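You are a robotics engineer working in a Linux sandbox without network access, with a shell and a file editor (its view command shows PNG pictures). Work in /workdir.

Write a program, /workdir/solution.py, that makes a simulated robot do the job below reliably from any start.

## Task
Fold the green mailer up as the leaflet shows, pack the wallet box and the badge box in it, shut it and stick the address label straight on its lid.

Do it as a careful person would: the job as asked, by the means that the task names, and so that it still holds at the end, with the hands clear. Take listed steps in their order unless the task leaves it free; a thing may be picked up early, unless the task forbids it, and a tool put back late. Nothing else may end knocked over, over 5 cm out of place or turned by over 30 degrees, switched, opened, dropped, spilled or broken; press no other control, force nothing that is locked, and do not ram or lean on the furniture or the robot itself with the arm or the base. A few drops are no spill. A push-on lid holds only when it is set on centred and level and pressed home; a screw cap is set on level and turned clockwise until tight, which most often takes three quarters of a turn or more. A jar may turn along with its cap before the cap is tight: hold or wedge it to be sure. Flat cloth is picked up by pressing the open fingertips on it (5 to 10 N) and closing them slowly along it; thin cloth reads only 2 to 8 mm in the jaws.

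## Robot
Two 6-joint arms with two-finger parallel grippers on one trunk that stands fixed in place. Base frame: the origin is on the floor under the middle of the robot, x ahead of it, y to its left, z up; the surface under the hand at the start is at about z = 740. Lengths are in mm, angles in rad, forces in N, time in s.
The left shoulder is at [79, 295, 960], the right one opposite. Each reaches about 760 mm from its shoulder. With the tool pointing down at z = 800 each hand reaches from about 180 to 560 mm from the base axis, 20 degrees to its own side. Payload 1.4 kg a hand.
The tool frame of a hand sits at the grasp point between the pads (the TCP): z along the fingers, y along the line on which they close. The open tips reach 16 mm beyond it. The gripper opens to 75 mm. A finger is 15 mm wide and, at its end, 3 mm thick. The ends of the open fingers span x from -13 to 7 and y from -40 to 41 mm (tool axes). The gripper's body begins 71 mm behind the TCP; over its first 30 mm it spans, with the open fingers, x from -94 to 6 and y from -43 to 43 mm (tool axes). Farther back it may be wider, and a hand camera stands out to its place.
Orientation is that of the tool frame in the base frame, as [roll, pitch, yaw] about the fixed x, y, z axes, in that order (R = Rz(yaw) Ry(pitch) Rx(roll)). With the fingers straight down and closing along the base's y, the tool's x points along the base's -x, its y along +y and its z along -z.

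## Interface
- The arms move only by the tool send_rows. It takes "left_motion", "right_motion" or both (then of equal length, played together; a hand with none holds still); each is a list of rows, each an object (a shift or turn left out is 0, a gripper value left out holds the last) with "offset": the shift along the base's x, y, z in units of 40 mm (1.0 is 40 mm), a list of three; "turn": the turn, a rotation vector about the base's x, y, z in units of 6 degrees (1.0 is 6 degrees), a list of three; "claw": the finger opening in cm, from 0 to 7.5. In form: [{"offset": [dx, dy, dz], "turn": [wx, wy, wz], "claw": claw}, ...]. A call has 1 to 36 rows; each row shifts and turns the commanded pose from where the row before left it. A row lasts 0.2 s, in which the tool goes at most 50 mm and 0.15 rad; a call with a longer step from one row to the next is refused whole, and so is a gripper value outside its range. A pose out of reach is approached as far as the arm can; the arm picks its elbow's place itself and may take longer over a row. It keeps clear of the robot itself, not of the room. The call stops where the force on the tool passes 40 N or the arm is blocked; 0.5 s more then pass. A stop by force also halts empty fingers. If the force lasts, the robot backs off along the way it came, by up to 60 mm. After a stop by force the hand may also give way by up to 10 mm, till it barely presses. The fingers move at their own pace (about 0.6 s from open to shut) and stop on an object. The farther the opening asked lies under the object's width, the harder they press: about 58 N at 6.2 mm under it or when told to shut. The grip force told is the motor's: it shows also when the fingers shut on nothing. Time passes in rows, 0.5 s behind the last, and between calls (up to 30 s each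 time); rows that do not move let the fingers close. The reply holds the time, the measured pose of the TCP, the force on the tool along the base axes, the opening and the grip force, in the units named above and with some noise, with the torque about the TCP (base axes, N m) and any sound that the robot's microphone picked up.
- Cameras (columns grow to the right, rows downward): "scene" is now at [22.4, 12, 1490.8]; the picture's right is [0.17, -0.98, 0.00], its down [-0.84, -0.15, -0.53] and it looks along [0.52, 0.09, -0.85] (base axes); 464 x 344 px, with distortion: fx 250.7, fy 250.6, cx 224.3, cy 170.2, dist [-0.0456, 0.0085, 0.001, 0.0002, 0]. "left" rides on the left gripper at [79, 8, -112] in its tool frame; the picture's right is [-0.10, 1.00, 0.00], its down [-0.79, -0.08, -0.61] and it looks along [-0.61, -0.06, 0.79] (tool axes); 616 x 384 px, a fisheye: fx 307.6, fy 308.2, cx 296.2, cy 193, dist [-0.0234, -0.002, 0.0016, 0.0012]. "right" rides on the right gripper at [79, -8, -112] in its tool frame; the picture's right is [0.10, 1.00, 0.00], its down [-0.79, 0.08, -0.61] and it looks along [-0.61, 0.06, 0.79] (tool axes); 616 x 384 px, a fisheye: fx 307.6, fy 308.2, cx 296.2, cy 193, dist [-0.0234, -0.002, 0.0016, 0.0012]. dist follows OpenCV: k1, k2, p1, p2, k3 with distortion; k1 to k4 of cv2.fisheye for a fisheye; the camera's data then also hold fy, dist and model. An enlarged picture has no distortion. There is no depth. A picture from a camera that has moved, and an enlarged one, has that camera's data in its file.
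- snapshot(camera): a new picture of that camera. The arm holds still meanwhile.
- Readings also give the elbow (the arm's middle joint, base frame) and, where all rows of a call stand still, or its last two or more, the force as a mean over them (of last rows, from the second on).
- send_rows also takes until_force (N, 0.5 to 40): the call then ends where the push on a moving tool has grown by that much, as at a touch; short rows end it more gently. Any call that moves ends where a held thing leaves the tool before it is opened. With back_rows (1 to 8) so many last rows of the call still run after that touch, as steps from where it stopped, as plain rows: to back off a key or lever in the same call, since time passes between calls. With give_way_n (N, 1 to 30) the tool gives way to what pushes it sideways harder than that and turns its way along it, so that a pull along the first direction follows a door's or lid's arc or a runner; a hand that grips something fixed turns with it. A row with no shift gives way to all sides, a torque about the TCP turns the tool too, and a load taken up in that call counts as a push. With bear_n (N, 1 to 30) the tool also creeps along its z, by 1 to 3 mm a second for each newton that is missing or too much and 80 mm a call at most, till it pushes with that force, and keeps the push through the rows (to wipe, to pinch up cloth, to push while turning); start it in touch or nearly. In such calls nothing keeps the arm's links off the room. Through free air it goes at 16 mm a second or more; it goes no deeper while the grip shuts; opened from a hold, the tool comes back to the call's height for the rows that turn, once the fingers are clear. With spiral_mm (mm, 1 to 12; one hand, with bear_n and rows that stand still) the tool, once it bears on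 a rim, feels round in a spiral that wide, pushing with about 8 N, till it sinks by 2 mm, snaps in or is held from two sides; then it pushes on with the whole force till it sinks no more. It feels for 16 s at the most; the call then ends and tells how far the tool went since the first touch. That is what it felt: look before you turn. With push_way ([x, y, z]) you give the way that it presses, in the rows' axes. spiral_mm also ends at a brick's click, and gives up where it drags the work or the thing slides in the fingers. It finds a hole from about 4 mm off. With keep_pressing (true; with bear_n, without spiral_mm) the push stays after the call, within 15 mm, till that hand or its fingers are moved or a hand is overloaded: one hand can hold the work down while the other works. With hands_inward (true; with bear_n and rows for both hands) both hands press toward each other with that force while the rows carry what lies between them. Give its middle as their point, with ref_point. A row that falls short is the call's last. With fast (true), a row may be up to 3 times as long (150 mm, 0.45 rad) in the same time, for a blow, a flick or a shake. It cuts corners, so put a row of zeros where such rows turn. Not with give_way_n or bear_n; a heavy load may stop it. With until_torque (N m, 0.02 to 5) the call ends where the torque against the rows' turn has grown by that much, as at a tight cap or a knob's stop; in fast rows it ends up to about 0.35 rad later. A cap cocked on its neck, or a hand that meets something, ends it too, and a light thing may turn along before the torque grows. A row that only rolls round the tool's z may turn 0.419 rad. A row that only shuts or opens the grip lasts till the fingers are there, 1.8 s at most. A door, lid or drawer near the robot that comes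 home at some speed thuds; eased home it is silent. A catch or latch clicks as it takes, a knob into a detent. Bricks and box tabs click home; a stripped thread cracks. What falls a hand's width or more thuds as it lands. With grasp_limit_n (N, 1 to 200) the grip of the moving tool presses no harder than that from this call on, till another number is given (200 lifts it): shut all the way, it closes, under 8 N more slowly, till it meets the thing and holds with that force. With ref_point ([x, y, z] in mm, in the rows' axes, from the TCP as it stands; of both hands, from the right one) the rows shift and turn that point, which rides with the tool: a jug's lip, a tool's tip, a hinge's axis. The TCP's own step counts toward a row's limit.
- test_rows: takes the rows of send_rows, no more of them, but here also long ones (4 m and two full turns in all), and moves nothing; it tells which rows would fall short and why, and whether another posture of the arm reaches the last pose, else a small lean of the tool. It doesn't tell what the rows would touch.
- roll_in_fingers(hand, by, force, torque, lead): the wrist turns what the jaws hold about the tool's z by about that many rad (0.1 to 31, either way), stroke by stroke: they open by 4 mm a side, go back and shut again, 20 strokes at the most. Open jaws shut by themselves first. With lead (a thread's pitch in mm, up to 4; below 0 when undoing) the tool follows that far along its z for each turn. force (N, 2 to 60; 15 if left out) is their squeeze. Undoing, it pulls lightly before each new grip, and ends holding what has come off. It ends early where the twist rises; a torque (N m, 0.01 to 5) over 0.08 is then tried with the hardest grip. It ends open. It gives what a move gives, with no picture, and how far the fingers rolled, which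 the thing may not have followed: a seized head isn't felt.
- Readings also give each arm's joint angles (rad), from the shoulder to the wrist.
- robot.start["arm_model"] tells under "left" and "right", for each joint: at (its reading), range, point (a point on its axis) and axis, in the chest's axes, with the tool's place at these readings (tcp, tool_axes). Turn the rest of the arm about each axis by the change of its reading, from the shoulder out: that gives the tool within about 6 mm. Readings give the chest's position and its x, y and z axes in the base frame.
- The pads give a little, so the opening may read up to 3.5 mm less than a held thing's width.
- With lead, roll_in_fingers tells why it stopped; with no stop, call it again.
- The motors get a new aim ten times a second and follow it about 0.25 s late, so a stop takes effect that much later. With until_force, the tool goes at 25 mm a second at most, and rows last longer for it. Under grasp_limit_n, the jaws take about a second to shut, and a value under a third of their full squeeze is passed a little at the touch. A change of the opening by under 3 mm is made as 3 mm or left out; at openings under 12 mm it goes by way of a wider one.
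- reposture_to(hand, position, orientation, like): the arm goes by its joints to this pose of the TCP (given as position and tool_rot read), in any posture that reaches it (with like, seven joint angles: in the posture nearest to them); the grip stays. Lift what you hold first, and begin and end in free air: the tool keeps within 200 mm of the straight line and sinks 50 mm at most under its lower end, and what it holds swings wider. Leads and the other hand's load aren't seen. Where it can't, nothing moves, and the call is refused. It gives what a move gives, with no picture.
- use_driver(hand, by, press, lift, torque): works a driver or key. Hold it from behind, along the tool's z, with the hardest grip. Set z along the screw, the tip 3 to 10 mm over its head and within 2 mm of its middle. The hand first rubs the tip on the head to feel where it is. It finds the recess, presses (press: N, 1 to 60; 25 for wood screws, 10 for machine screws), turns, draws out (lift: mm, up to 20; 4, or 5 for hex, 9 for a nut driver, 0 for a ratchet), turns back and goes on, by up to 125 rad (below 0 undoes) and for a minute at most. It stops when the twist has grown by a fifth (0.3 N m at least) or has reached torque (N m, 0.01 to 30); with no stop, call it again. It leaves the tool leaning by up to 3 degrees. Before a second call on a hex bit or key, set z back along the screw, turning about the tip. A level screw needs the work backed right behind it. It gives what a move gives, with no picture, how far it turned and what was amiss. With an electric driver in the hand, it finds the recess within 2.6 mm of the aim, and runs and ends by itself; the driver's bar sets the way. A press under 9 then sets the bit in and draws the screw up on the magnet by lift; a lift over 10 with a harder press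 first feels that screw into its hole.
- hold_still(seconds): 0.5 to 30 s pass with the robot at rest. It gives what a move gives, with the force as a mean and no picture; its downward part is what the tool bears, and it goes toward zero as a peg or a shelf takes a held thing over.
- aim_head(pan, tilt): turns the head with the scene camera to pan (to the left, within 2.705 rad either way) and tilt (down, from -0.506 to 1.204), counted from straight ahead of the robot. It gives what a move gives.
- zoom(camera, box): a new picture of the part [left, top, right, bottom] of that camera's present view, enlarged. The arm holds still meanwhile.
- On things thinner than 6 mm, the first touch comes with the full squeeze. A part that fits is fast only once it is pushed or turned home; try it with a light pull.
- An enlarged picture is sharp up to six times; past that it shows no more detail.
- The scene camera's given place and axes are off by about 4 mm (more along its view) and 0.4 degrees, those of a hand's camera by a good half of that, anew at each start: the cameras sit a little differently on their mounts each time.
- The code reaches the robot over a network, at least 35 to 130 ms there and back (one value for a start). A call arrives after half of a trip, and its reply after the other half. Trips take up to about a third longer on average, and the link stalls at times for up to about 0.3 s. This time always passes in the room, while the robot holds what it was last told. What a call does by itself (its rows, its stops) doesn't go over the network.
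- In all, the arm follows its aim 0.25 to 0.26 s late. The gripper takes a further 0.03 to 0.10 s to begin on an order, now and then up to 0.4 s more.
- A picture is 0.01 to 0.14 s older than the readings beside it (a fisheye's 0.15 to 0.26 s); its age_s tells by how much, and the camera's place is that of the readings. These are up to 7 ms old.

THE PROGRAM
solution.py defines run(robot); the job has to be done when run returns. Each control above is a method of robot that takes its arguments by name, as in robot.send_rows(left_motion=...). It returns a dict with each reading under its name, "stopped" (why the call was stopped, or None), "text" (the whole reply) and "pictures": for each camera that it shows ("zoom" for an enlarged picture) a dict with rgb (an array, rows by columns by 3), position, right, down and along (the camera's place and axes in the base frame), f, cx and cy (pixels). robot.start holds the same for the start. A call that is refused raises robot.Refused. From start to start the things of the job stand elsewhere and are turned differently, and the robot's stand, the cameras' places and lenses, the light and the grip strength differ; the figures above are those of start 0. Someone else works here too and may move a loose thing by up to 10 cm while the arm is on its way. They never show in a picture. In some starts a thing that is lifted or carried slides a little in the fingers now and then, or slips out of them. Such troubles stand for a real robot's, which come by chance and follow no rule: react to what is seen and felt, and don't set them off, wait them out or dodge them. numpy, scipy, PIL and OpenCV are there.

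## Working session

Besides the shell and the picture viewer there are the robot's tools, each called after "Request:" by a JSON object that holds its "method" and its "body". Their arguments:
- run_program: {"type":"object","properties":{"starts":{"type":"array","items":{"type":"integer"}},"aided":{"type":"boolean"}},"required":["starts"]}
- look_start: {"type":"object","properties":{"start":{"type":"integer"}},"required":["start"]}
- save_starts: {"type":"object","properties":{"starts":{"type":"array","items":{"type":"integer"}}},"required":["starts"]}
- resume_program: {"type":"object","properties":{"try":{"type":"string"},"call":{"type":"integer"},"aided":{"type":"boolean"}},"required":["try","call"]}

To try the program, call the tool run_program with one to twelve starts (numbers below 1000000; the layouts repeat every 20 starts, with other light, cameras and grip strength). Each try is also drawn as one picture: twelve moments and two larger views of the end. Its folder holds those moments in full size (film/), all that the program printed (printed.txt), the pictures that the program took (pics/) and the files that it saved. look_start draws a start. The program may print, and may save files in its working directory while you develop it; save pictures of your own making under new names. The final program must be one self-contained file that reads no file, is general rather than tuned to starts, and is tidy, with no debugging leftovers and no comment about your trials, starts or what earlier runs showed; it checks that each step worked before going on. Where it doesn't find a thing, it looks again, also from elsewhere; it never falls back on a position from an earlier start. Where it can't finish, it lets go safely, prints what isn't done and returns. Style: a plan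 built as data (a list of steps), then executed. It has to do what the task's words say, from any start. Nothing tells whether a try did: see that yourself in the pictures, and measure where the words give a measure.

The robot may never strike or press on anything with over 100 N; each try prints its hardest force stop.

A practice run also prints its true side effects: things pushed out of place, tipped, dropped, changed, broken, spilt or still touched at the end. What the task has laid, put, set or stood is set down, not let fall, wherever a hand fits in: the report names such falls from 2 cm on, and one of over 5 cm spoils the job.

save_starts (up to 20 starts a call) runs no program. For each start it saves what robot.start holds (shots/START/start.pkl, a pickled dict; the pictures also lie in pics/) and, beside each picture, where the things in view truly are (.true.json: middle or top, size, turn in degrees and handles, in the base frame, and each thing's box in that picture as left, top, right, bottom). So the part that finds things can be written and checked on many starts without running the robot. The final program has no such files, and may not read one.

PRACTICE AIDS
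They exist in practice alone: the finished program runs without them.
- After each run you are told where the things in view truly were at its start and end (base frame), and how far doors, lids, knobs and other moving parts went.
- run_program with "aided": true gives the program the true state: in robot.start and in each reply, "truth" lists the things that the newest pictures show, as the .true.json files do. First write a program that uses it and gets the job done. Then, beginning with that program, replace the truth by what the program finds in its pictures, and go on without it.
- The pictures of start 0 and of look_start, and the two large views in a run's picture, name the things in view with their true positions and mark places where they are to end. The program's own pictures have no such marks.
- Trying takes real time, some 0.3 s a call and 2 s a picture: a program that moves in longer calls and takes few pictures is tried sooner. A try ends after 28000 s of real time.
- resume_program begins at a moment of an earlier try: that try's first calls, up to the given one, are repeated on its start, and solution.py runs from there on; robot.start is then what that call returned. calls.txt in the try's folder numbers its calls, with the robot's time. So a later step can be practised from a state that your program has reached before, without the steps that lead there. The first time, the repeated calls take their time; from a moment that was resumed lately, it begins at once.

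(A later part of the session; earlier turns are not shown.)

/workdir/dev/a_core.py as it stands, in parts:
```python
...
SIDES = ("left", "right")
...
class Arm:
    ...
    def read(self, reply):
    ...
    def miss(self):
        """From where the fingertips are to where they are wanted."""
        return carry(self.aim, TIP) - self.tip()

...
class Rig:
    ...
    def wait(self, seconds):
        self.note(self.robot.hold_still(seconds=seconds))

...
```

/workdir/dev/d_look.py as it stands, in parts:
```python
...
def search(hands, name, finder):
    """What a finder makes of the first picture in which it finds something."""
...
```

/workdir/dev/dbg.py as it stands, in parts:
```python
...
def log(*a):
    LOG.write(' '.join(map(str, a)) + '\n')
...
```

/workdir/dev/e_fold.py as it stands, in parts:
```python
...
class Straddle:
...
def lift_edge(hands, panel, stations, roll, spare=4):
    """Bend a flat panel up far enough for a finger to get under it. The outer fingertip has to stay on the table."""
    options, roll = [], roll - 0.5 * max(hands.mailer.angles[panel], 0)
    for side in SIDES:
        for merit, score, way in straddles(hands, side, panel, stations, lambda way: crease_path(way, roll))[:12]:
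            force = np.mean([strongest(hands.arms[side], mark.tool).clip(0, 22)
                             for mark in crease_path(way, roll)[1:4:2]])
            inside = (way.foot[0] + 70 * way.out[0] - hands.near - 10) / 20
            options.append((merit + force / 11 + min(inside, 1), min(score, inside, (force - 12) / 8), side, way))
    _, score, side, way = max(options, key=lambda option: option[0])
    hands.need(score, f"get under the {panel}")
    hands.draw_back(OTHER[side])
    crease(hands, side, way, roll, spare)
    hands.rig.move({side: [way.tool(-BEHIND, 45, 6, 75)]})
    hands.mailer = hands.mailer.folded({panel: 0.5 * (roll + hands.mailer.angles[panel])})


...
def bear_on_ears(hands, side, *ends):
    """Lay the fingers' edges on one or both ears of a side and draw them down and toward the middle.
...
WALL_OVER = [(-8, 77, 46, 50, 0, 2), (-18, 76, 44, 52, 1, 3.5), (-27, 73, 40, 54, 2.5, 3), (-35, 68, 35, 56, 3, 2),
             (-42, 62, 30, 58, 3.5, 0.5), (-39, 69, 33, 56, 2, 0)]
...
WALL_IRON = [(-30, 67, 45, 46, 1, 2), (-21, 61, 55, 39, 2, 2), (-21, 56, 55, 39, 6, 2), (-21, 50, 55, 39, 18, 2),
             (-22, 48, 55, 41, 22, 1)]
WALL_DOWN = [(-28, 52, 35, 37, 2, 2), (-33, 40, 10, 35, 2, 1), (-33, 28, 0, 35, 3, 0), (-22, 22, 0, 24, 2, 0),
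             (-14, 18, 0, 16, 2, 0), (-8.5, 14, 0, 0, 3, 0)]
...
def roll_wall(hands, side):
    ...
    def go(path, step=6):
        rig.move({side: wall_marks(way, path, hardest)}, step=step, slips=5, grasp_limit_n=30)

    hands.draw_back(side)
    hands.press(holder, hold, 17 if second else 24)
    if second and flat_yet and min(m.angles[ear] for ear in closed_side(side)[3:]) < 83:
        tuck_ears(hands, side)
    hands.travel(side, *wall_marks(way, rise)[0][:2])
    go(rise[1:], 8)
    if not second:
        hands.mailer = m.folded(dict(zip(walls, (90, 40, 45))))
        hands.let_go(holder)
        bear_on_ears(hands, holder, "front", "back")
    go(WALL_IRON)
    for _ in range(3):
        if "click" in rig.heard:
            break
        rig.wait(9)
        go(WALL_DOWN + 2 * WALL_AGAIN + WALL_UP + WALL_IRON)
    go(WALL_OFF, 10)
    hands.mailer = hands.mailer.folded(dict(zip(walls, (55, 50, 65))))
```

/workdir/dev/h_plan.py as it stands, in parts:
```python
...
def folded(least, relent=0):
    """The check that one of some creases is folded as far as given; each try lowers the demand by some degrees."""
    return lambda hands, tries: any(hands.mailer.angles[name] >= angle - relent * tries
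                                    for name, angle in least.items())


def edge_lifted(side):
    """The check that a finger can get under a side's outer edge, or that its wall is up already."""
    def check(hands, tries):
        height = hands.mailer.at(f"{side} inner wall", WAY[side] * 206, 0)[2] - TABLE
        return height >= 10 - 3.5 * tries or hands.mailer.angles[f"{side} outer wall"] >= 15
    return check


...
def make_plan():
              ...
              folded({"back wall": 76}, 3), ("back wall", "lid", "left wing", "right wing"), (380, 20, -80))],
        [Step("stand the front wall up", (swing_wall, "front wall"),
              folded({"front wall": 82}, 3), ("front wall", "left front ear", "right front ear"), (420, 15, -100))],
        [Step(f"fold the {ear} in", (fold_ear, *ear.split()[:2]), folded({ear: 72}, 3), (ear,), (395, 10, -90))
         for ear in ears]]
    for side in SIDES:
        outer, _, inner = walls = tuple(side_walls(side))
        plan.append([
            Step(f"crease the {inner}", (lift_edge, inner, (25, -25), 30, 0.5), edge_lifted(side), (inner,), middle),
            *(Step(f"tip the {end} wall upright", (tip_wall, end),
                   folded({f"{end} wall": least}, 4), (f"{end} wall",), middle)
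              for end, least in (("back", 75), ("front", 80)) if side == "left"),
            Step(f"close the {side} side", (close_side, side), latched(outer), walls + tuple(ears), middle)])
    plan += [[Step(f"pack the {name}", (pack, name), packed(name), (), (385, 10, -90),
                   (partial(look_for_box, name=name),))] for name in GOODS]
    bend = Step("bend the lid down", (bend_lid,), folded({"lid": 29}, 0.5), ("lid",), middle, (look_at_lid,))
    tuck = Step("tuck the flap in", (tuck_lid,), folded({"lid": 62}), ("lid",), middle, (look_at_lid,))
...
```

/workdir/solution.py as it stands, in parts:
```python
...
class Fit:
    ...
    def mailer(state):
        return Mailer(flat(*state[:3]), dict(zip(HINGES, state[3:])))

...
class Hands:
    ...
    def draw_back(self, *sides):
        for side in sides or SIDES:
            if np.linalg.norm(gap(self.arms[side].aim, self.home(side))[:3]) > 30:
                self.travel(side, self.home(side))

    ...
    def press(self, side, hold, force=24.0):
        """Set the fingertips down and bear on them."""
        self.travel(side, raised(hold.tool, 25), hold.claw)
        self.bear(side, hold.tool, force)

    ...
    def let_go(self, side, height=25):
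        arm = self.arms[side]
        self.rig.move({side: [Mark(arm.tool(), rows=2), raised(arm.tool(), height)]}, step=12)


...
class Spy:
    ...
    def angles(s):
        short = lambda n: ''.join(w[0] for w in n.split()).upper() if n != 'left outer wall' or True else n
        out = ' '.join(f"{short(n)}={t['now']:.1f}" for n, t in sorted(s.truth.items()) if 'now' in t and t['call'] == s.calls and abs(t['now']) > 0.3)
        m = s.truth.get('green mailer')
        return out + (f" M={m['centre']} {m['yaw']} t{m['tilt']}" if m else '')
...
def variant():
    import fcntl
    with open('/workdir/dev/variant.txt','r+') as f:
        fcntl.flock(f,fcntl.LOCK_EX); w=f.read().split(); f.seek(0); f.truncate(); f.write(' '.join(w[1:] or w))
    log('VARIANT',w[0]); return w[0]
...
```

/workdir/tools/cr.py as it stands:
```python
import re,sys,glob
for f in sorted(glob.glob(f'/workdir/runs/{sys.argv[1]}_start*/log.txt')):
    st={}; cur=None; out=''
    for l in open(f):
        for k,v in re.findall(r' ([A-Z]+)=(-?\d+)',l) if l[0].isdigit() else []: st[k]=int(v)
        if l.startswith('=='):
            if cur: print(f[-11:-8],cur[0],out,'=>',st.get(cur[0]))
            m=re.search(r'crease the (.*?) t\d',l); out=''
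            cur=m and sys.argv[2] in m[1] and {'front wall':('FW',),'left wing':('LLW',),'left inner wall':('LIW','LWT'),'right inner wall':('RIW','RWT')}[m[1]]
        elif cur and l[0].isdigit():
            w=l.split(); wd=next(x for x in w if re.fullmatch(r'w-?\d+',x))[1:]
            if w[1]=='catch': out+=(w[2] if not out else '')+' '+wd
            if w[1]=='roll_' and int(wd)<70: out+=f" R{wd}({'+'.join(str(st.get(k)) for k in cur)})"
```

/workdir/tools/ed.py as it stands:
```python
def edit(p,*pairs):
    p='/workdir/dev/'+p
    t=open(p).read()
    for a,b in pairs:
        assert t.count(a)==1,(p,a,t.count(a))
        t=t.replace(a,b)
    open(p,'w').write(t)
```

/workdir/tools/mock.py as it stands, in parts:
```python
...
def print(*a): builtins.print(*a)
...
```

```bash
cd /workdir; cat > /tmp/iw.py <<'E'
import re,glob,sys
for run in sys.argv[1:]:
  for f in sorted(glob.glob(f'/workdir/runs/{run}_start*/log.txt')):
    st={}; cur=None; out=''
    for l in open(f):
        if l[0].isdigit():
            for k,v in re.findall(r' ([A-Z]+)=(-?\d+)',l): st[k]=int(v)
        if l.startswith('=='):
            m=re.search(r'crease the (\w+) inner',l); cur=m and m[1][0].upper()
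        elif cur and l.startswith('SEEN'):
            m=re.search(cur+r'IW=(\S+)',l); m2=re.search(cur+r'WT=(\S+)',l)
            out+=f" {cur}:{m and m[1]}/{st.get(cur+'IW')}"+(f"[T{m2[1]}]" if m2 else '')
    print(f[-11:-8],out)
E
python3 /tmp/iw.py 111 112 113 120; cat dev/d_look.py | sed -n 1,140p
```

```text
500  L:14/15 R:None/0 R:21/19
501  L:15/14 R:18?/14
502  L:21/20 R:19/18
504  L:9/6 L:None/9 R:15?/18
505  L:11/10 L:18/20 R:17/19
506  L:16/15 R:14(18)/17
510  L:16(20)/20 R:None/0 R:12?/11
511  L:13/14 R:17(11)/10
513  L:11(7)/6 L:18/19 R:20/21
514  L:16/15 R:14/14
516  L:17/17 R:15/12
518  L:18(22)/21 R:20/19
602  L:17/15 R:18/18
603  L:12/9 R:15/15
604  L:13/12 L:16(20)/19 R:14/15
605  L:12/14 R:16/18
606  L:12(6)/6 R:15/16
607  L:14/14 R:21(14)/14
608  L:15/13 R:16/14
609 
610  L:13/12 R:11(16)/15
611  L:13/14 R:17/16
612  L:11(14)/14 L:15(23)/23
615  L:8/9 L:18/18 R:22/23
700  L:9(14)/14 R:None/0 R:19/18
701  L:15(10)/10 R:None/0 R:None/0 R:14/12
702  L:10/10 R:14/16
703  L:12(9)/8
704  L:10/7 R:15/16
705  L:16/15 R:14/13
709  L:14/12 R:17?/10
710  L:12/13 R:19(15)/14
711  L:12(9)/8 L:19/16 R:17/15
712  L:10/7 L:17/15 R:17(13)/12
715  L:12/9 R:12/14
719  L:11/12 R:None/0 R:20/18
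800  L:15(12)/11 R:None/0 R:18/17
802  L:15(12)/11 R:21(17)/17
803 
805  L:15/12 R:14(7)/7
806  L:12/10 R:15(18)/18
808  L:9/12 R:16/19
813  L:14/11 R:16/16
815  L:16/14 R:14/14
816  L:16/16 R:None/5 R:23(17)/16
817  L:14(10)/10
818  L:15/14 R:15(12)/11
819  L:15/12 R:None/0 R:18(15)/14


# ---------------------------------------------------------------- looking

def cover(arm, tool, width):
    """The places and radii of balls that hide at least what an arm does."""
    points = balls(arm, tool, width)
    return np.vstack([points, points[-7:-2] + 45 * UP]), np.r_[RADII, RADII[-7:-2]] * 1.15 + 4


def without_arms(hands, view):
    """A view with the arms marked as hiding what lies behind them, and with the trunk before the table left out."""
    if hands.near is not None:
        for x, y in product((0, 60, 120), range(-600, 600, 60)):
            tile = block("tile", flat(hands.near - 32 - x, y, 0), (60, 60, 0)).corners()
            if carry(inv(view.pose), tile)[:, 2].min() > 10:
                hide(view, tile)
    for arm in hands.arms.values():
        hide(view, *cover(arm, arm.tool(), arm.width))
    return view


def lookout(hands, side, target, heading, steep, distance, width=0.0, other=None):
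    """A pose in which a hand's camera looks at a target along about a heading and downward by so many degrees."""
    arm, tools = hands.arms[side], []
    toward = unit((arm.shoulder - target) * (1, 1, 0))
    changes = product(range(0, 161, 40), (0, 10, 25, -12, -24))
    for shift, extra in sorted(changes, key=lambda by: by[0] + 5 * abs(by[1])):
        rot = turn(UP, heading) @ turn((0, 1, 0), steep + extra + 24 - 90) @ pointing()
        sight = turn(UP, heading) @ turn((0, 1, 0), steep + extra) @ (distance, 0, 0)
        tool = holding(rot, arm.mount[:3, 3], target + shift * toward - sight)
        tools.append(raised(tool, max(0, TABLE + 60 - carry(tool, TIP)[2])))
    scores = ease(arm, np.array(tools), width, [], other=hands.filled(OTHER[side]) if other is None else other)
    for solid in hands.solids():
        scores = np.minimum(scores, (solid.distance(balls(arm, np.array(tools), width)) - RADII).min(1) / 40)
    return tools[(scores > 0.7).argmax()] if scores.max() > 0.7 else None


def bearing(arm, point):
    return np.degrees(np.arctan2(*(point - arm.shoulder)[1::-1]))


def watch(hands, points, right):
    """A view from the head or the left hand that shows some points from above, past the right hand in some pose."""
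    arm, middle, scene = hands.arms["left"], points.mean(0), hands.rig.scene
    places, radii = cover(hands.arms["right"], right, 0)

    def merit(eye):
        clear = cdist(np.linspace(eye, points, 40).reshape(-1, 3), places) > radii
        return clear.reshape(40, len(points), -1).all((0, 2)).mean() + 0.5 * unit(eye - middle)[2]

    other = np.vstack([hands.filled("right"), filling(hands.arms["right"], right) + (0, 0, 0, 10)])
    tools = [lookout(hands, "left", middle, bearing(arm, middle) + swing, steep, distance, 75, other)
             for swing, distance, steep in product((0, -40, 40, -80), (250, 330), (85, 65))]
    merits = [-1 if tool is None else merit(carry(tool, arm.mount[:3, 3])) - 0.004 * i for i, tool in enumerate(tools)]
    if max(merits) < merit(scene.pose[:3, 3]) - 0.03:
        return scene
    tool = tools[np.argmax(merits)]
    hands.travel("left", tool, 75)
    return hands.rig.look("left")


def views(hands):
    """Pictures of the table: from the head, turned this way and that, and then from each hand."""
    for pan in (0, 0.3, -0.3):
        hands.rig.aim_head(pan)
        yield without_arms(hands, hands.rig.look("scene"))
    for side, arm in hands.arms.items():
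        target = np.array([430, 230 * arm.sign, TABLE])
        tool = lookout(hands, side, target, bearing(arm, target), 70, 380)
        if tool is not None:
            hands.travel(side, tool)
            yield without_arms(hands, hands.rig.look(side))
            hands.draw_back(side)


def search(hands, name, finder):
    """What a finder makes of the first picture in which it finds something."""
    for view in views(hands):
        found = finder(view)
        if found is not None:
            hands.draw_back()
            hands.rig.aim_head(0)
            return found
    raise Trouble(f"the {name} isn't to be seen")


def on_table(hands, right=-650):
    """Marks the cells of the table, up to some y on the right, that are within reach."""
    return (np.abs(XS - hands.near - 260) < 280) * ((YS < hands.left + 20) & (YS > right))[:, None]


def close_look(hands, view, solid, tint, margin=12):
    """The pose of a thing of some tint from an enlarged picture, or None if it isn't about where the solid is."""
    close = without_arms(hands, hands.rig.zoom(view, solid.corners(), margin))
    corners = carry(inv(solid.frame), solid.corners())
    place, share = match(close, Tints(close).votes(tint), corners, solid.frame)
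    return place if share > 0.4 else None


def find_label(hands):
    def finder(view):
        place, score = spot_label(view, on_table(hands))
        return close_look(hands, view, block("label", place, LABEL), "white") if score > 0.3 else None

    hands.label = search(hands, "label", finder)
    hands.things["feeder"] = block("feeder", hands.label @ pose((0, 40, -FEEDER[2])), np.add(FEEDER, (14, 14, 0)))
    hands.things["label"] = block("label", hands.label, np.add(LABEL, (10, 10, 4)), low=-6)


def find_box(hands, name):
    def finder(view):
        if "feeder" in hands.things:
            hide(view, block("feeder", hands.things["feeder"].frame, np.add(FEEDER, 16)).corners())
        place, score = spot_box(view, name, on_table(hands, -450))
        return close_look(hands, view, block(name, place, GOODS[name]), COLOURS[name]) if score > 0.3 else None

    hands.things[name] = block(name, search(hands, name, finder), GOODS[name])


def find_boxes(hands):
    for name in GOODS:
        find_box(hands, name)


def come_over(hands, name, tool, claw):
    """Bring the left hand over a box and see that this still lies where it did."""
    hands.travel("left", tool, claw)
    view, box = without_arms(hands, hands.rig.look("left")), hands.things[name]
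    place, share = match(view, Tints(view).votes(COLOURS[name]), carry(inv(box.frame), box.corners()), box.frame)
    if share < 0.15 or np.linalg.norm(carry(place @ inv(box.frame), box.corners()) - box.corners(), axis=1).max() > 14:
        raise Trouble(f"the {name} isn't where it was")
    return place @ inv(box.frame)


def find_blank(hands):
    """Find the flat blank, the edges of the table and the leaflet."""
    def finder(view):
        place = spot_blank(view)
        if place is not None:
```

```bash
cd /workdir; cat dev/d_hands.py; cat dev/e40.py dev/e45.py; cat tools/b.sh; python3 tools/cr.py 120 front; python3 tools/cr.py 113 front;  python3 tools/cr.py 120 wing
```

```text
# ---------------------------------------------------------------- the hands at work

ROTATIONS = all_rotations()
OTHER = {"left": "right", "right": "left"}
# The least ease with which a hand is sent anywhere.
ENOUGH = 0.05


class Stage(NamedTuple):
    """A moment of a push: where the fingertips are, the way they push, and the mailer's shape then."""
    tip: np.ndarray
    way: np.ndarray
    mailer: Mailer
    touched: tuple = ()
    fit: object = None


class Hands:
    """Finds poses and ways for the hands that keep clear of what is on the table."""

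    def __init__(self, rig, mailer=None):
        self.rig, self.arms, self.mailer, self.things = rig, rig.arms, mailer, {}
        self.floor, self.room, self.latched = CARD, AMPLE, set()
        self.near = self.left = self.label = self.pinch = self.stuck = None

    def need(self, room, what):
        self.room = min(self.room, room)
        if room < ENOUGH:
            raise Trouble(f"there is no room to {what}")

    def solids(self, mailer=None):
        mailer, things = mailer or self.mailer, list(self.things.values())
        if mailer is None:
            return things
        packed = block("base", mailer.place @ pose((0, 12, 0)), (85, 52, self.floor))
        return mailer.solids() + [packed] * (self.floor > CARD) + things

    def filled(self, side):
        arm = self.arms[side]
        return filling(arm, arm.aim, arm.width)

    def home(self, side):
        return hand((265, 455 * self.arms[side].sign, 960))

    def travel(self, side, goal, claw=0.0):
        """Through free air to a pose, by way of poses above the start and the goal if need be."""
        arm = self.arms[side]
        stops = [arm.aim, goal, self.home(side)]
        for end in (arm.aim, goal):
            stops += [raised(end, h) for h in (40, 90, 160)] + [end @ pose((0, 0, -d)) for d in (40, 90)]
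            stops += [pose(d) @ end for d in ((0, 80 * arm.sign, 30), (-60, 0, 50), (0, 130 * arm.sign, 120))]
        stops += [hand((x, y * arm.sign, z), (lean, -lean * arm.sign, -1), (-1, arm.sign, 0))
                  for x, y, z, lean in ((300, 220, 920, 0.2), (330, 120, 1000, 0.6), (430, 280, 920, 0.5))]
        q, room = arm.solve(np.array(stops))
        q = q[(room > 0.08) | (np.arange(len(q)) < 2)]
        solids, other = self.solids(), self.filled(OTHER[side])

        def toll(first, second, count):
            tools = arm.forward(np.linspace(q[first], q[second], count, axis=1))[0]
            scores = np.minimum(*[ease(arm, tools, width, solids, other=other) for width in (claw, arm.width)])
            if side == "right" and self.pinch:
                label = carry(tools, inv(self.pinch.grip)[:3, 3])
                scores = np.min([scores] + [(solid.distance(label) - 45) / 15 for solid in (TOP, *ROBOT, *solids)], 0)
            scores = scores.clip(-2)
            lengths = np.linalg.norm(np.diff(carry(tools, TIP), axis=1), axis=-1).sum(1)
            lengths += 60 * np.abs(q[first] - q[second]).max(1)
            narrows = (scores[:, [0, -1]].min(1) - scores.min(1)) * (scores.min(1) < 1.3)
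            return 40 + lengths * (1 + 30 * np.exp(-4 * scores).mean(1)) + 1500 * narrows

        costs, checked = np.zeros((len(q), len(q))), set()
        costs[np.triu_indices(len(q), 1)] = toll(*np.triu_indices(len(q), 1), 7)
        while True:
            before, route = dijkstra(costs, directed=False, indices=1, return_predecessors=True)[1], [0]
            while route[-1] != 1:
                route.append(before[route[-1]])
            fresh = {tuple(sorted(leg)) for leg in zip(route, route[1:])} - checked
            if not fresh:
                break
            checked |= fresh
            first, second = np.array(list(fresh)).T
            costs[first, second] = toll(first, second, 50)
        marks = []
        for a, b in zip(q[route], q[route[1:]]):
            count = int(np.abs(b - a).max() / 0.085) + 2
            marks += [Mark(tool) for tool in arm.forward(np.linspace(a, b, count)[1:])[0]]
            marks.append(marks[-1])
        marks[len(marks) // 3] = marks[len(marks) // 3]._replace(claw=claw)
        arm.load = np.zeros(6)
        self.rig.move({side: marks}, step=45)
        arm.learn_friction()

    def draw_back(self, *sides):
        for side in sides or SIDES:
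            if np.linalg.norm(gap(self.arms[side].aim, self.home(side))[:3]) > 30:
                self.travel(side, self.home(side))

    def clear(self, upset=False):
        """Let go of the mailer and take both hands out of the way. After an upset, any hand may still hold it."""
        for side in sorted(SIDES, key=lambda side: np.linalg.norm(self.arms[side].wanted)) * 3:
            arm = self.arms[side]
            try:
                if arm.tip()[2] < TABLE + 190 and (upset or np.linalg.norm(arm.wanted) > 0.5):
                    keeps = not upset or arm.width > 60 or (side == "right" and self.pinch)
                    loose = Mark(arm.tool(), None if keeps else min(arm.width + 22, 75), rows=3)
                    self.rig.move({side: [loose, arm.tool() @ pose((0, 0, -45))]}, step=12)
                self.draw_back(side)
            except Trouble:
                upset = True
        for side in SIDES:
            if self.arms[side].adrift:
                self.rig.anchor(side)

    def rate(self, side, paths, widths, shapes=None, touched=(), other=None):
        """The least ease along each of several paths (paths by moments)."""
        q, room = self.arms[side].solve(paths)
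        scores = np.minimum(np.minimum(room.min(1) / 0.2, (1.2 - np.abs(np.diff(q, axis=1)).max((1, 2))) / 0.3), AMPLE)
        for i, width in enumerate(np.broadcast_to(widths, paths.shape[1])):
            left = scores > -0.3
            scores[left] = np.minimum(scores[left], ease(
                self.arms[side], paths[left, i], width, self.solids(shapes and shapes[i]), touched, True, other))
        return scores

    def lay_out(self, side, stages, other=None):
        """Poses in which the shut fingertips go through the stages, and the least ease among them."""
        tools, scores = [], []
        for stage in stages:
            reach = np.abs(stage.way @ ROTATIONS[:, :, :2]) @ (5.5, 2.5)
            tools.append(holding(ROTATIONS, TIP, stage.tip - reach[:, None] * stage.way))
            fits = np.minimum(stage.fit(ROTATIONS), AMPLE) if stage.fit else np.full(len(ROTATIONS), AMPLE)
            fits[fits > -0.5] = np.minimum(fits[fits > -0.5], ease(
                self.arms[side], tools[-1][fits > -0.5], 0, self.solids(stage.mailer), stage.touched, True, other))
            scores.append(fits)
        chain, least = thread(np.array(scores), ROTATIONS)
        return np.array(tools)[np.arange(len(chain)), chain], least

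    def find_hold(self, side, spots, shapes, other, width=0):
        """The best pose in which to press on one of some spots of the blank, and its ease.

        With a width, the two fingertips press side by side, so that the blank can't turn about them."""
        rots = ROTATIONS[ROTATIONS[:, 2, 2] < -0.45]
        if width:
            rots = np.concatenate([self.mailer.place[:3, :3] @ turn(UP, yaw) @ turn((0, 1, 0), np.arange(-50, 51, 10))
                                   @ pointing() for yaw in (0, -20, 20, 180, 160, 200)])
        arm, options = self.arms[side], []
        for x, y in spots:
            tools = hand_on(rots, self.mailer.at("base", x, y, self.floor))
            scores = ease(arm, raised(tools, 25), width, self.solids(), tips=True, other=other)
            for solids, others in [([], other)] + [(self.solids(shape), None) for shape in shapes]:
                left = scores > -0.3
                scores[left] = np.minimum(scores[left], ease(arm, tools[left], width, solids, ("base",), True, others))
            merits = np.minimum(scores, 1.3) - 0.4 * rots[:, 2, 2] - 0.04 * len(options)
            options.append((merits.max(), Mark(tools[merits.argmax()], width), scores[merits.argmax()]))
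            if merits.max() > 1.55:
                break
        return max(options, key=lambda option: option[0])[1:]

    def press(self, side, hold, force=24.0):
        """Set the fingertips down and bear on them."""
        self.travel(side, raised(hold.tool, 25), hold.claw)
        self.bear(side, hold.tool, force)

    def bear(self, side, tool, force):
        force = min(force, strongest(self.arms[side], tool))
        self.rig.move({side: [raised(tool, 6), Mark(tool, force=-2 * UP, rows=4),
                              Mark(tool, force=-force * UP, rows=5)]}, step=8)

    def let_go(self, side, height=25):
        arm = self.arms[side]
        self.rig.move({side: [Mark(arm.tool(), rows=2), raised(arm.tool(), height)]}, step=12)


class Idle:
    """A rig that only pretends to move, and sees nothing."""

    def __init__(self, rig):
        self.arms, self.scene, self.heard = copy.deepcopy(rig.arms), rig.scene, ""

    def move(self, paths, *_, **__):
        for side, path in paths.items():
            arm = self.arms[side]
            for mark in (mark if isinstance(mark, Mark) else Mark(mark) for mark in path):
                arm.aim, arm.wanted = mark.tool, np.asarray(mark.force, float)
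                arm.width = arm.width if mark.claw is None else mark.claw

    def wait(self, *_):
        pass

    def look(self, *_):
        raise Trouble("nothing is seen in a rehearsal")

    follow, settle, zoom = move, wait, look


class Rehearsal(Hands):
    """Goes through a step with the mailer at some place, moving nothing, to learn how much room it has."""

    def __init__(self, hands, place):
        vars(self).update(vars(hands), things=dict(hands.things), latched=set(hands.latched), room=AMPLE)
        self.rig, self.mailer = Idle(hands.rig), hands.mailer.moved(place)
        self.arms = self.rig.arms

    def travel(self, side, goal, claw=0.0):
        self.rig.move({side: [Mark(goal, claw)]})

    def room_for(self, act, *args):
        try:
            act(self, *args)
        except Trouble:
            pass
        return self.room


def hand_on(rots, place):
    """Poses in which the shut fingertips rest on a level surface at a place."""
    return holding(rots, TIP, place + (np.abs(rots[..., 2, :2]) @ (5.5, 2.5))[..., None] * UP)
def run(robot): go(robot)
def pre(h):
    S={s.what:s for s in PLAN[0]}
    for w in variant().split(','):
        if w=='L': STOP[0]=None; continue
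        attempt(h,S[{'t':'tuck the flap in','r':'fold the flap again','p':'press the lid home','b':'bend the lid down'}[w]])
def run(robot): go(robot,'113_start705/537',first='bend',pre=pre,stop='lay the label')
#!/bin/bash
/workdir/tools/build.sh a_core.py b_blank.py c_model.py c_sight.py c_things.py d_hands.py d_look.py e_fold.py e_move.py f_pack.py g_label.py h_plan.py dbg.py x_dev.py "$@"
800 FW l 47 45 63 63 R60(22) 59 57 R45(10) 59 58 R53(60) => 32
802 FW l 48 48 60 62 R57(22) 64 61 R53(53) => 28
805 FW l 47 66 66 R48(4) 62 60 R55(52) => 27
806 FW l 46 65 64 R51(4) 64 61 R47(7) 63 65 R54(53) => 28
808 FW l 47 52 66 R61(22) 57 57 R54(54) => 29
813 FW r 47 62 62 R61(23) 67 67 R56(55) => 29
815 FW r 46 61 57 R57(22) 62 62 R55(55) => 29
816 FW r 46 70 70 R52(2) 59 59 R54(50) => 26
817 FW l 45 66 66 R63(22) 57 58 R55(54) => 28
818 FW l 48 66 66 R61(22) 60 57 R55(53) => 28
819 FW l 47 46 58 56 R55(23) 69 64 R52(54) 48 59 63 R47(78) 61 56 R46(81) => 43
700 FW l 46 49 63 61 R56(22) 66 62 R55(55) => 29
701 FW l 48 66 65 R60(23) 57 57 R54(55) => 29
702 FW l 47 68 67 R64(22) 63 62 R55(50) => 26
703 FW l 46 61 62 R58(21) 59 59 R55(53) => 28
704 FW r 45 51 59 R55(21) 61 => 7
704 FW l 63 63 R60(29) 57 57 R47(8) 59 59 R55(54) => 29
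705 FW l 48 65 65 R52(4) 63 63 R45(13) 56 69 R55(54) => 28
709 FW l 47 52 66 R49(None) 57 56 R56(46) => 23
710 FW l 47 46 63 63 R55(22) 58 57 R46(4) 61 54 R46(6) => 6
710 FW l 58 57 R57(28) 63 62 R54(55) => 29
711 FW l 46 46 63 63 R62(24) 64 63 R57(59) => 32
712 FW r 47 49 58 58 R57(22) 61 60 R55(55) => 29
715 FW r 48 70 64 R46(1) 59 59 R56(46) => 23
719 FW l 47 46 58 58 R56(23) 61 56 R53(56) => 30
800 LLW l 39 60 60 R56(25) R69(8) 48 50 R46(51) R68(26) => 26
802 LLW l 39 60 60 R56(26) R69(9) 57 53 R46(52) R68(27) => 27
805 LLW l 38 51 48 R48(23) R69(7) 63 63 R46(50) R68(25) => 25
806 LLW l 37 51 48 R48(23) R68(7) 56 50 R46(52) R69(27) => 27
808 LLW l 37 49 50 R49(23) R69(7) 57 52 R45(52) R68(27) => 27
813 LLW r 38 52 48 R42(5) => 5
813 LLW l 55 54 R50(25) R69(8) 57 56 R46(46) R69(23) => 23
815 LLW l 38 53 48 R46(22) R69(5) 55 48 R45(50) R69(26) => 26
816 LLW l 38 55 55 R51(23) R69(7) 54 54 R44(50) R68(26) => 26
817 LLW l 38 38 48 50 R46(24) R68(6) 48 49 R37(4) R68(6) 55 45 R46(42) R68(21) => 21
818 LLW l 38 56 56 R53(24) R69(8) 50 50 R46(51) R69(27) => 27
819 LLW l 38 51 48 R48(23) R69(7) 58 55 R45(52) R69(27) => 27
```

```bash
cd /workdir; cat > /tmp/p1.py <<'E'
import sys; sys.path.insert(0,'/workdir/tools')
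from ed import edit
edit('e_fold.py',
("roll - 0.5 * max(hands.mailer.angles[panel], 0)","roll - 0.8 * max(hands.mailer.angles[panel], 0)"),
("""WALL_DOWN = [(-28""","""# An inner wall that comes down level may land on the end walls' edges. Bent further, it slips in between them.
WALL_DROOP = [(-30, 69, 45, 50, 0, 0), (-39, 70, 33, 56, 0, 0), (-42, 62, 30, 58, 3, 0.5), (-41, 53, 28, 54, 5, 0.5)]
WALL_DOWN = [(-28"""),
("""    hands.draw_back(side)
    hands.press(holder, hold, 17 if second else 24)
""","""    def brace(droop):
        hands.mailer = m.folded(dict(zip(walls, (90, 40, 45))))
        hands.let_go(holder)
        if droop:
            go(WALL_DROOP)
            rig.wait(9)
            go(WALL_OVER[-1:])
        bear_on_ears(hands, holder, "front", "back")

    hands.draw_back(side)
    hands.press(holder, hold, 17 if second else 24)
"""),
("""    if not second:
        hands.mailer = m.folded(dict(zip(walls, (90, 40, 45))))
        hands.let_go(holder)
        bear_on_ears(hands, holder, "front", "back")
    go(WALL_IRON)
""","""    for droop in (False, True, True):
        if not second:
            brace(droop)
        go(WALL_IRON)
        if second or "click" in rig.heard or hands.arms[side].miss()[2] > 0.5:
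            break
"""))
edit('h_plan.py',
("""    for side in SIDES:
        outer, _, inner = walls""","""    # The first inner wall has to slip in between walls that are pressed inward, so it is bent more than the second.
    for side, roll in zip(SIDES, (34, 30)):
        outer, _, inner = walls"""),
("(lift_edge, inner, (25, -25), 30, 0.5), edge_lifted(side), (inner,), middle),","(lift_edge, inner, (25, -25), roll, 0.5), edge_lifted(side),\n                 (inner,), middle),"))
E
python3 /tmp/p1.py; grep -n "def miss" -A8 dev/a_core.py; grep -n "^SIDES" dev/a_core.py
cat > dev/e46.py <<'E'
def pre(h):
    w=float(variant())
    for g in PLAN:
        if 'crease the left inner' in g[0].what: g[0]=g[0]._replace(act=(lift_edge,'left inner wall',(25,-25),w,0.5))
def run(robot): go(robot,pre=pre,stop='crease the right')
E
echo "25 25 34 25 26 34 24 25 34 26 25 34" > dev/variant.txt; tools/b.sh e46.py; python3 -c "import ast;ast.parse(open('solution.py').read())"; awk 'length>120' dev/[a-h]_*.py | grep -v a_core_v1 | head
```

```text
237:    def miss(self):
238-        """From where the fingertips are to where they are wanted."""
239-        return carry(self.aim, TIP) - self.tip()
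240-
241-    def order(self, target, force):
242-        """The command that takes the tool to a true pose, allowing for friction, play and a wanted push."""
243-        q = self.solve(inv(self.foot(self.errors)) @ target)[0]
244-        self.way = np.clip(self.way + (q - self.aim_q) / np.radians(0.15), -1, 1)
245-        self.aim, self.aim_q, self.wanted = target, q, force
18:SIDES = ("left", "right")
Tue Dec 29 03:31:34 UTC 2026
```

Request:
{"method": "run_program", "body": {"starts": [823,824,835,837,821,822,826,828,830,831,833,838], "aided": true}}

```text
start 823: the program ran to its end; ended at 1383 s after 411 calls; force stops 0; side effects: none; picture: runs/121_start823/film.png
truly, at the start (base frame, mm): green mailer middle [290.0, 157.0, 741.0], turned -114.0 degrees; wallet box middle [346.0, 336.0, 752.0], turned -107.0 degrees; green mailer inside top [294.0, 156.0, 743.0], turned -114.0 degrees; badge box middle [511.0, 352.0, 748.0], turned -122.0 degrees; address label middle [512.0, -269.0, 815.0], turned -122.0 degrees; green mailer right wall top middle [231.0, 24.0, 741.0], turned to 0.0 degrees (shut 90.0, open 0.0); green mailer right inner wall middle [219.0, -6.0, 741.0], turned to 0.0 degrees (shut 90.0, open 0.0); green mailer right back ear middle [322.0, 31.0, 741.0], turned to 0.0 degrees (shut 90.0, open 0.0); green mailer right outer wall middle [245.0, 54.0, 741.0], turned to 0.0 degrees (shut 90.0, open 0.0); green mailer left front ear middle [258.0, 283.0, 742.0], turned to -0.0 degrees (shut 90.0, open 0.0); green mailer right lid wing middle [400.0, 7.0, 741.0], turned to 0.0 degrees (shut 90.0, open 0.0); green mailer left outer wall middle [335.0, 261.0, 741.0], turned to -0.0 degrees (shut 90.0, open 0.0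); green mailer left wall top middle [349.0, 291.0, 741.0], turned to -0.0 degrees (shut 90.0, open 0.0); green mailer right front ear middle [176.0, 95.0, 742.0], turned to -0.0 degrees (shut 90.0, open 0.0); green mailer left inner wall middle [361.0, 320.0, 741.0], turned to -0.0 degrees (shut 90.0, open 0.0); green mailer front wall middle [216.0, 190.0, 742.0], turned to 0.0 degrees (shut 90.0, open 0.0)
truly, at the end (base frame, mm): green mailer middle [419.0, 15.0, 742.0], turned -90.0 degrees; wallet box middle [339.0, 381.0, 749.0], turned -118.0 degrees; green mailer inside top [423.0, 15.0, 743.0], turned -90.0 degrees; badge box middle [505.0, 394.0, 748.0], turned -121.0 degrees; address label middle [512.0, -269.0, 815.0], turned -122.0 degrees; hanger bar middle [375.0, -696.0, 746.0], turned 180.0 degrees; label feeder middle [546.0, -291.0, 777.0], turned -122.0 degrees; green mailer right inner wall middle [420.0, -163.0, 743.0], turned to 0.4 degrees (shut 90.0, open 0.0); green mailer right wall top middle [420.0, -131.0, 742.0], turned to 0.1 degrees (shut 90.0, open 0.0); green mailer left lid wing middle [476.0, 108.0, 850.0], turned to -3.0 degrees (shut 90.0, open 0.0); green mailer left wall top middle [419.0, 95.0, 800.0], turned to 95.0 degrees (shut 90.0, open 0.0); green mailer left outer wall middle [419.0, 98.0, 771.0], turned to 89.5 degrees (shut 90.0, open 0.0); green mailer right lid wing middle [476.0, -78.0, 851.0], turned to -0.1 degrees (shut 90.0, open 0.0); green mailer left inner wall middle [419.0, 91.0, 771.0], turned to 84.3 degrees (shut 90.0, open 0.0); green mailer right front ear middle [389.0, -72.0, 770.0], turned to 72.4 degrees (shut 90.0, open 0.0); green mailer right outer wall middle [419.0, -98.0, 742.0], turned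 to 0.8 degrees (shut 90.0, open 0.0)
truly, parts that move: green mailer right wall top turns from 90 (shut) to 0 (open) degrees: 0 at the start, -0.4 to 1.2 on the way, 0.1 at the end; green mailer right inner wall turns from 90 (shut) to 0 (open) degrees: 0 at the start, 0 to 0.6 on the way, 0.4 at the end; green mailer right back ear turns from 90 (shut) to 0 (open) degrees: 0 at the start, 0 to 129.9 on the way, 73.8 at the end; green mailer right outer wall turns from 90 (shut) to 0 (open) degrees: 0 at the start, -2.4 to 1.8 on the way, 0.8 at the end; green mailer left front ear turns from 90 (shut) to 0 (open) degrees: -0 at the start, -12.1 to 131.5 on the way, 89.4 at the end; green mailer right lid wing turns from 90 (shut) to 0 (open) degrees: 0 at the start, -0.1 to 0.1 on the way, -0.1 at the end; green mailer left outer wall turns from 90 (shut) to 0 (open) degrees: -0 at the start, -0.1 to 90.9 on the way, 89.5 at the end; green mailer left wall top turns from 90 (shut) to 0 (open) degrees: -0 at the start, -0.6 to 98.2 on the way, 95 at the end
STOPPED STOP

start 824: the program ran to its end; ended at 1526 s after 420 calls; force stops 0; side effects: none; picture: runs/121_start824/film.png
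truly, at the start (base frame, mm): green mailer middle [284.0, 62.0, 742.0], turned -70.0 degrees; wallet box middle [232.0, 290.0, 751.0], turned -177.0 degrees; green mailer inside top [287.0, 64.0, 743.0], turned -70.0 degrees; badge box middle [345.0, 283.0, 748.0], turned -5.0 degrees; address label middle [368.0, -330.0, 815.0], turned -119.0 degrees; green mailer right front ear middle [244.0, -61.0, 742.0], turned to -0.0 degrees (shut 90.0, open 0.0); green mailer right outer wall middle [322.0, -44.0, 742.0], turned to -0.0 degrees (shut 90.0, open 0.0); green mailer right wall top middle [334.0, -75.0, 742.0], turned to -0.0 degrees (shut 90.0, open 0.0); green mailer left back ear middle [323.0, 186.0, 741.0], turned to 0.0 degrees (shut 90.0, open 0.0); green mailer right inner wall middle [345.0, -105.0, 742.0], turned to -0.0 degrees (shut 90.0, open 0.0); green mailer left outer wall middle [245.0, 168.0, 742.0], turned to 0.0 degrees (shut 90.0, open 0.0); green mailer left wall top middle [234.0, 199.0, 742.0], turned to -0.0 degrees (shut 90.0, open 0.0); green mailer front wall middle [208.0, 35.0, 742.0], turned to -0.0 degrees (shut 90.0, open 0.0); green mailer left inner wall middle [223.0, 229.0, 742.0], turned to -0.0 degrees (shut 90.0, open 0.0); green mailer right back ear middle [394.0, -7.0, 741.0], turned to 0.0 degrees (shut 90.0, open 0.0); green mailer back wall middle [360.0, 90.0, 741.0], turned to 0.0 degrees (shut 90.0, open 0.0)
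truly, at the end (base frame, mm): green mailer middle [420.0, 11.0, 741.0], turned -90.0 degrees; wallet box middle [325.0, 402.0, 749.0], turned -177.0 degrees; green mailer inside top [424.0, 11.0, 743.0], turned -90.0 degrees; badge box middle [461.0, 392.0, 748.0], turned -9.0 degrees; address label middle [368.0, -330.0, 815.0], turned -119.0 degrees; label feeder middle [403.0, -350.0, 777.0], turned -119.0 degrees; hanger bar middle [375.0, -746.0, 746.0], turned 180.0 degrees; green mailer right inner wall middle [419.0, -167.0, 743.0], turned to 0.4 degrees (shut 90.0, open 0.0); green mailer left lid wing middle [472.0, 103.0, 851.0], turned to 10.8 degrees (shut 90.0, open 0.0); green mailer right wall top middle [419.0, -135.0, 742.0], turned to 0.1 degrees (shut 90.0, open 0.0); green mailer left wall top middle [421.0, 91.0, 800.0], turned to 94.7 degrees (shut 90.0, open 0.0); green mailer left outer wall middle [421.0, 94.0, 771.0], turned to 89.6 degrees (shut 90.0, open 0.0); green mailer left inner wall middle [421.0, 87.0, 771.0], turned to 84.6 degrees (shut 90.0, open 0.0); green mailer right lid wing middle [477.0, -83.0, 851.0], turned to -5.7 degrees (shut 90.0, open 0.0)
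truly, parts that move: green mailer right front ear turns from 90 (shut) to 0 (open) degrees: -0 at the start, -26.4 to 130.7 on the way, 76.8 at the end; green mailer right outer wall turns from 90 (shut) to 0 (open) degrees: -0 at the start, -2.4 to 1.6 on the way, 0.8 at the end; green mailer right wall top turns from 90 (shut) to 0 (open) degrees: -0 at the start, -0.5 to 1.2 on the way, 0.1 at the end; green mailer left back ear turns from 90 (shut) to 0 (open) degrees: 0 at the start, -4.5 to 130.2 on the way, 89.4 at the end; green mailer right inner wall turns from 90 (shut) to 0 (open) degrees: -0 at the start, -0 to 1.7 on the way, 0.4 at the end; green mailer left outer wall turns from 90 (shut) to 0 (open) degrees: 0 at the start, -0.7 to 92.9 on the way, 89.6 at the end; green mailer left wall top turns from 90 (shut) to 0 (open) degrees: -0 at the start, -0.4 to 97.9 on the way, 94.7 at the end; green mailer front wall turns from 90 (shut) to 0 (open) degrees: -0 at the start, -0 to 132.4 on the way, 91.3 at the end
Trying to slide the badge box aside: the badge box isn't where it was.
STOPPED STOP

start 835: the program ran to its end; ended at 1474 s after 380 calls; force stops 0; side effects: none; picture: runs/121_start835/film.png
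truly, at the start (base frame, mm): green mailer middle [342.0, -30.0, 741.0], turned -109.0 degrees; wallet box middle [243.0, 250.0, 749.0], turned -151.0 degrees; green mailer inside top [346.0, -32.0, 743.0], turned -109.0 degrees; badge box middle [469.0, 300.0, 748.0], turned 67.0 degrees; address label middle [389.0, -404.0, 815.0], turned -69.0 degrees; green mailer left front ear middle [300.0, 92.0, 741.0], turned to -0.0 degrees (shut 90.0, open 0.0); green mailer right outer wall middle [306.0, -137.0, 741.0], turned to -0.0 degrees (shut 90.0, open 0.0); green mailer right wall top middle [296.0, -169.0, 741.0], turned to -0.0 degrees (shut 90.0, open 0.0); green mailer left wall top middle [389.0, 108.0, 741.0], turned to -0.0 degrees (shut 90.0, open 0.0); green mailer right back ear middle [385.0, -153.0, 741.0], turned to 0.0 degrees (shut 90.0, open 0.0); green mailer left outer wall middle [378.0, 77.0, 741.0], turned to -0.0 degrees (shut 90.0, open 0.0); green mailer left inner wall middle [399.0, 138.0, 741.0], turned to -0.0 degrees (shut 90.0, open 0.0); green mailer right front ear middle [234.0, -102.0, 741.0], turned to -0.0 degrees (shut 90.0, open 0.0); green mailer right inner wall middle [285.0, -199.0, 741.0], turned to -0.0 degrees (shut 90.0, open 0.0); green mailer back wall middle [419.0, -56.0, 741.0], turned to -0.0 degrees (shut 90.0, open 0.0); green mailer front wall middle [266.0, -5.0, 741.0], turned to 0.0 degrees (shut 90.0, open 0.0)
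truly, at the end (base frame, mm): green mailer middle [415.0, -8.0, 742.0], turned -89.0 degrees; wallet box middle [333.0, 391.0, 749.0], turned -150.0 degrees; green mailer inside top [419.0, -8.0, 743.0], turned -89.0 degrees; badge box middle [496.0, 390.0, 748.0], turned 67.0 degrees; address label middle [389.0, -404.0, 815.0], turned -69.0 degrees; label feeder middle [427.0, -390.0, 777.0], turned -69.0 degrees; green mailer right inner wall middle [418.0, -186.0, 743.0], turned to 0.4 degrees (shut 90.0, open 0.0); green mailer right wall top middle [418.0, -154.0, 742.0], turned to 0.1 degrees (shut 90.0, open 0.0); green mailer right lid wing middle [472.0, -101.0, 851.0], turned to -0.4 degrees (shut 90.0, open 0.0); green mailer left lid wing middle [467.0, 86.0, 851.0], turned to 6.1 degrees (shut 90.0, open 0.0); hanger bar middle [375.0, -796.0, 746.0], turned 180.0 degrees; green mailer right front ear middle [388.0, -94.0, 769.0], turned to 77.1 degrees (shut 90.0, open 0.0); green mailer right outer wall middle [417.0, -121.0, 742.0], turned to 0.8 degrees (shut 90.0, open 0.0); green mailer left wall top middle [414.0, 72.0, 800.0], turned to 94.9 degrees (shut 90.0, open 0.0); green mailer left front ear middle [386.0, 71.0, 769.0], turned to 89.4 degrees (shut 90.0, open 0.0)
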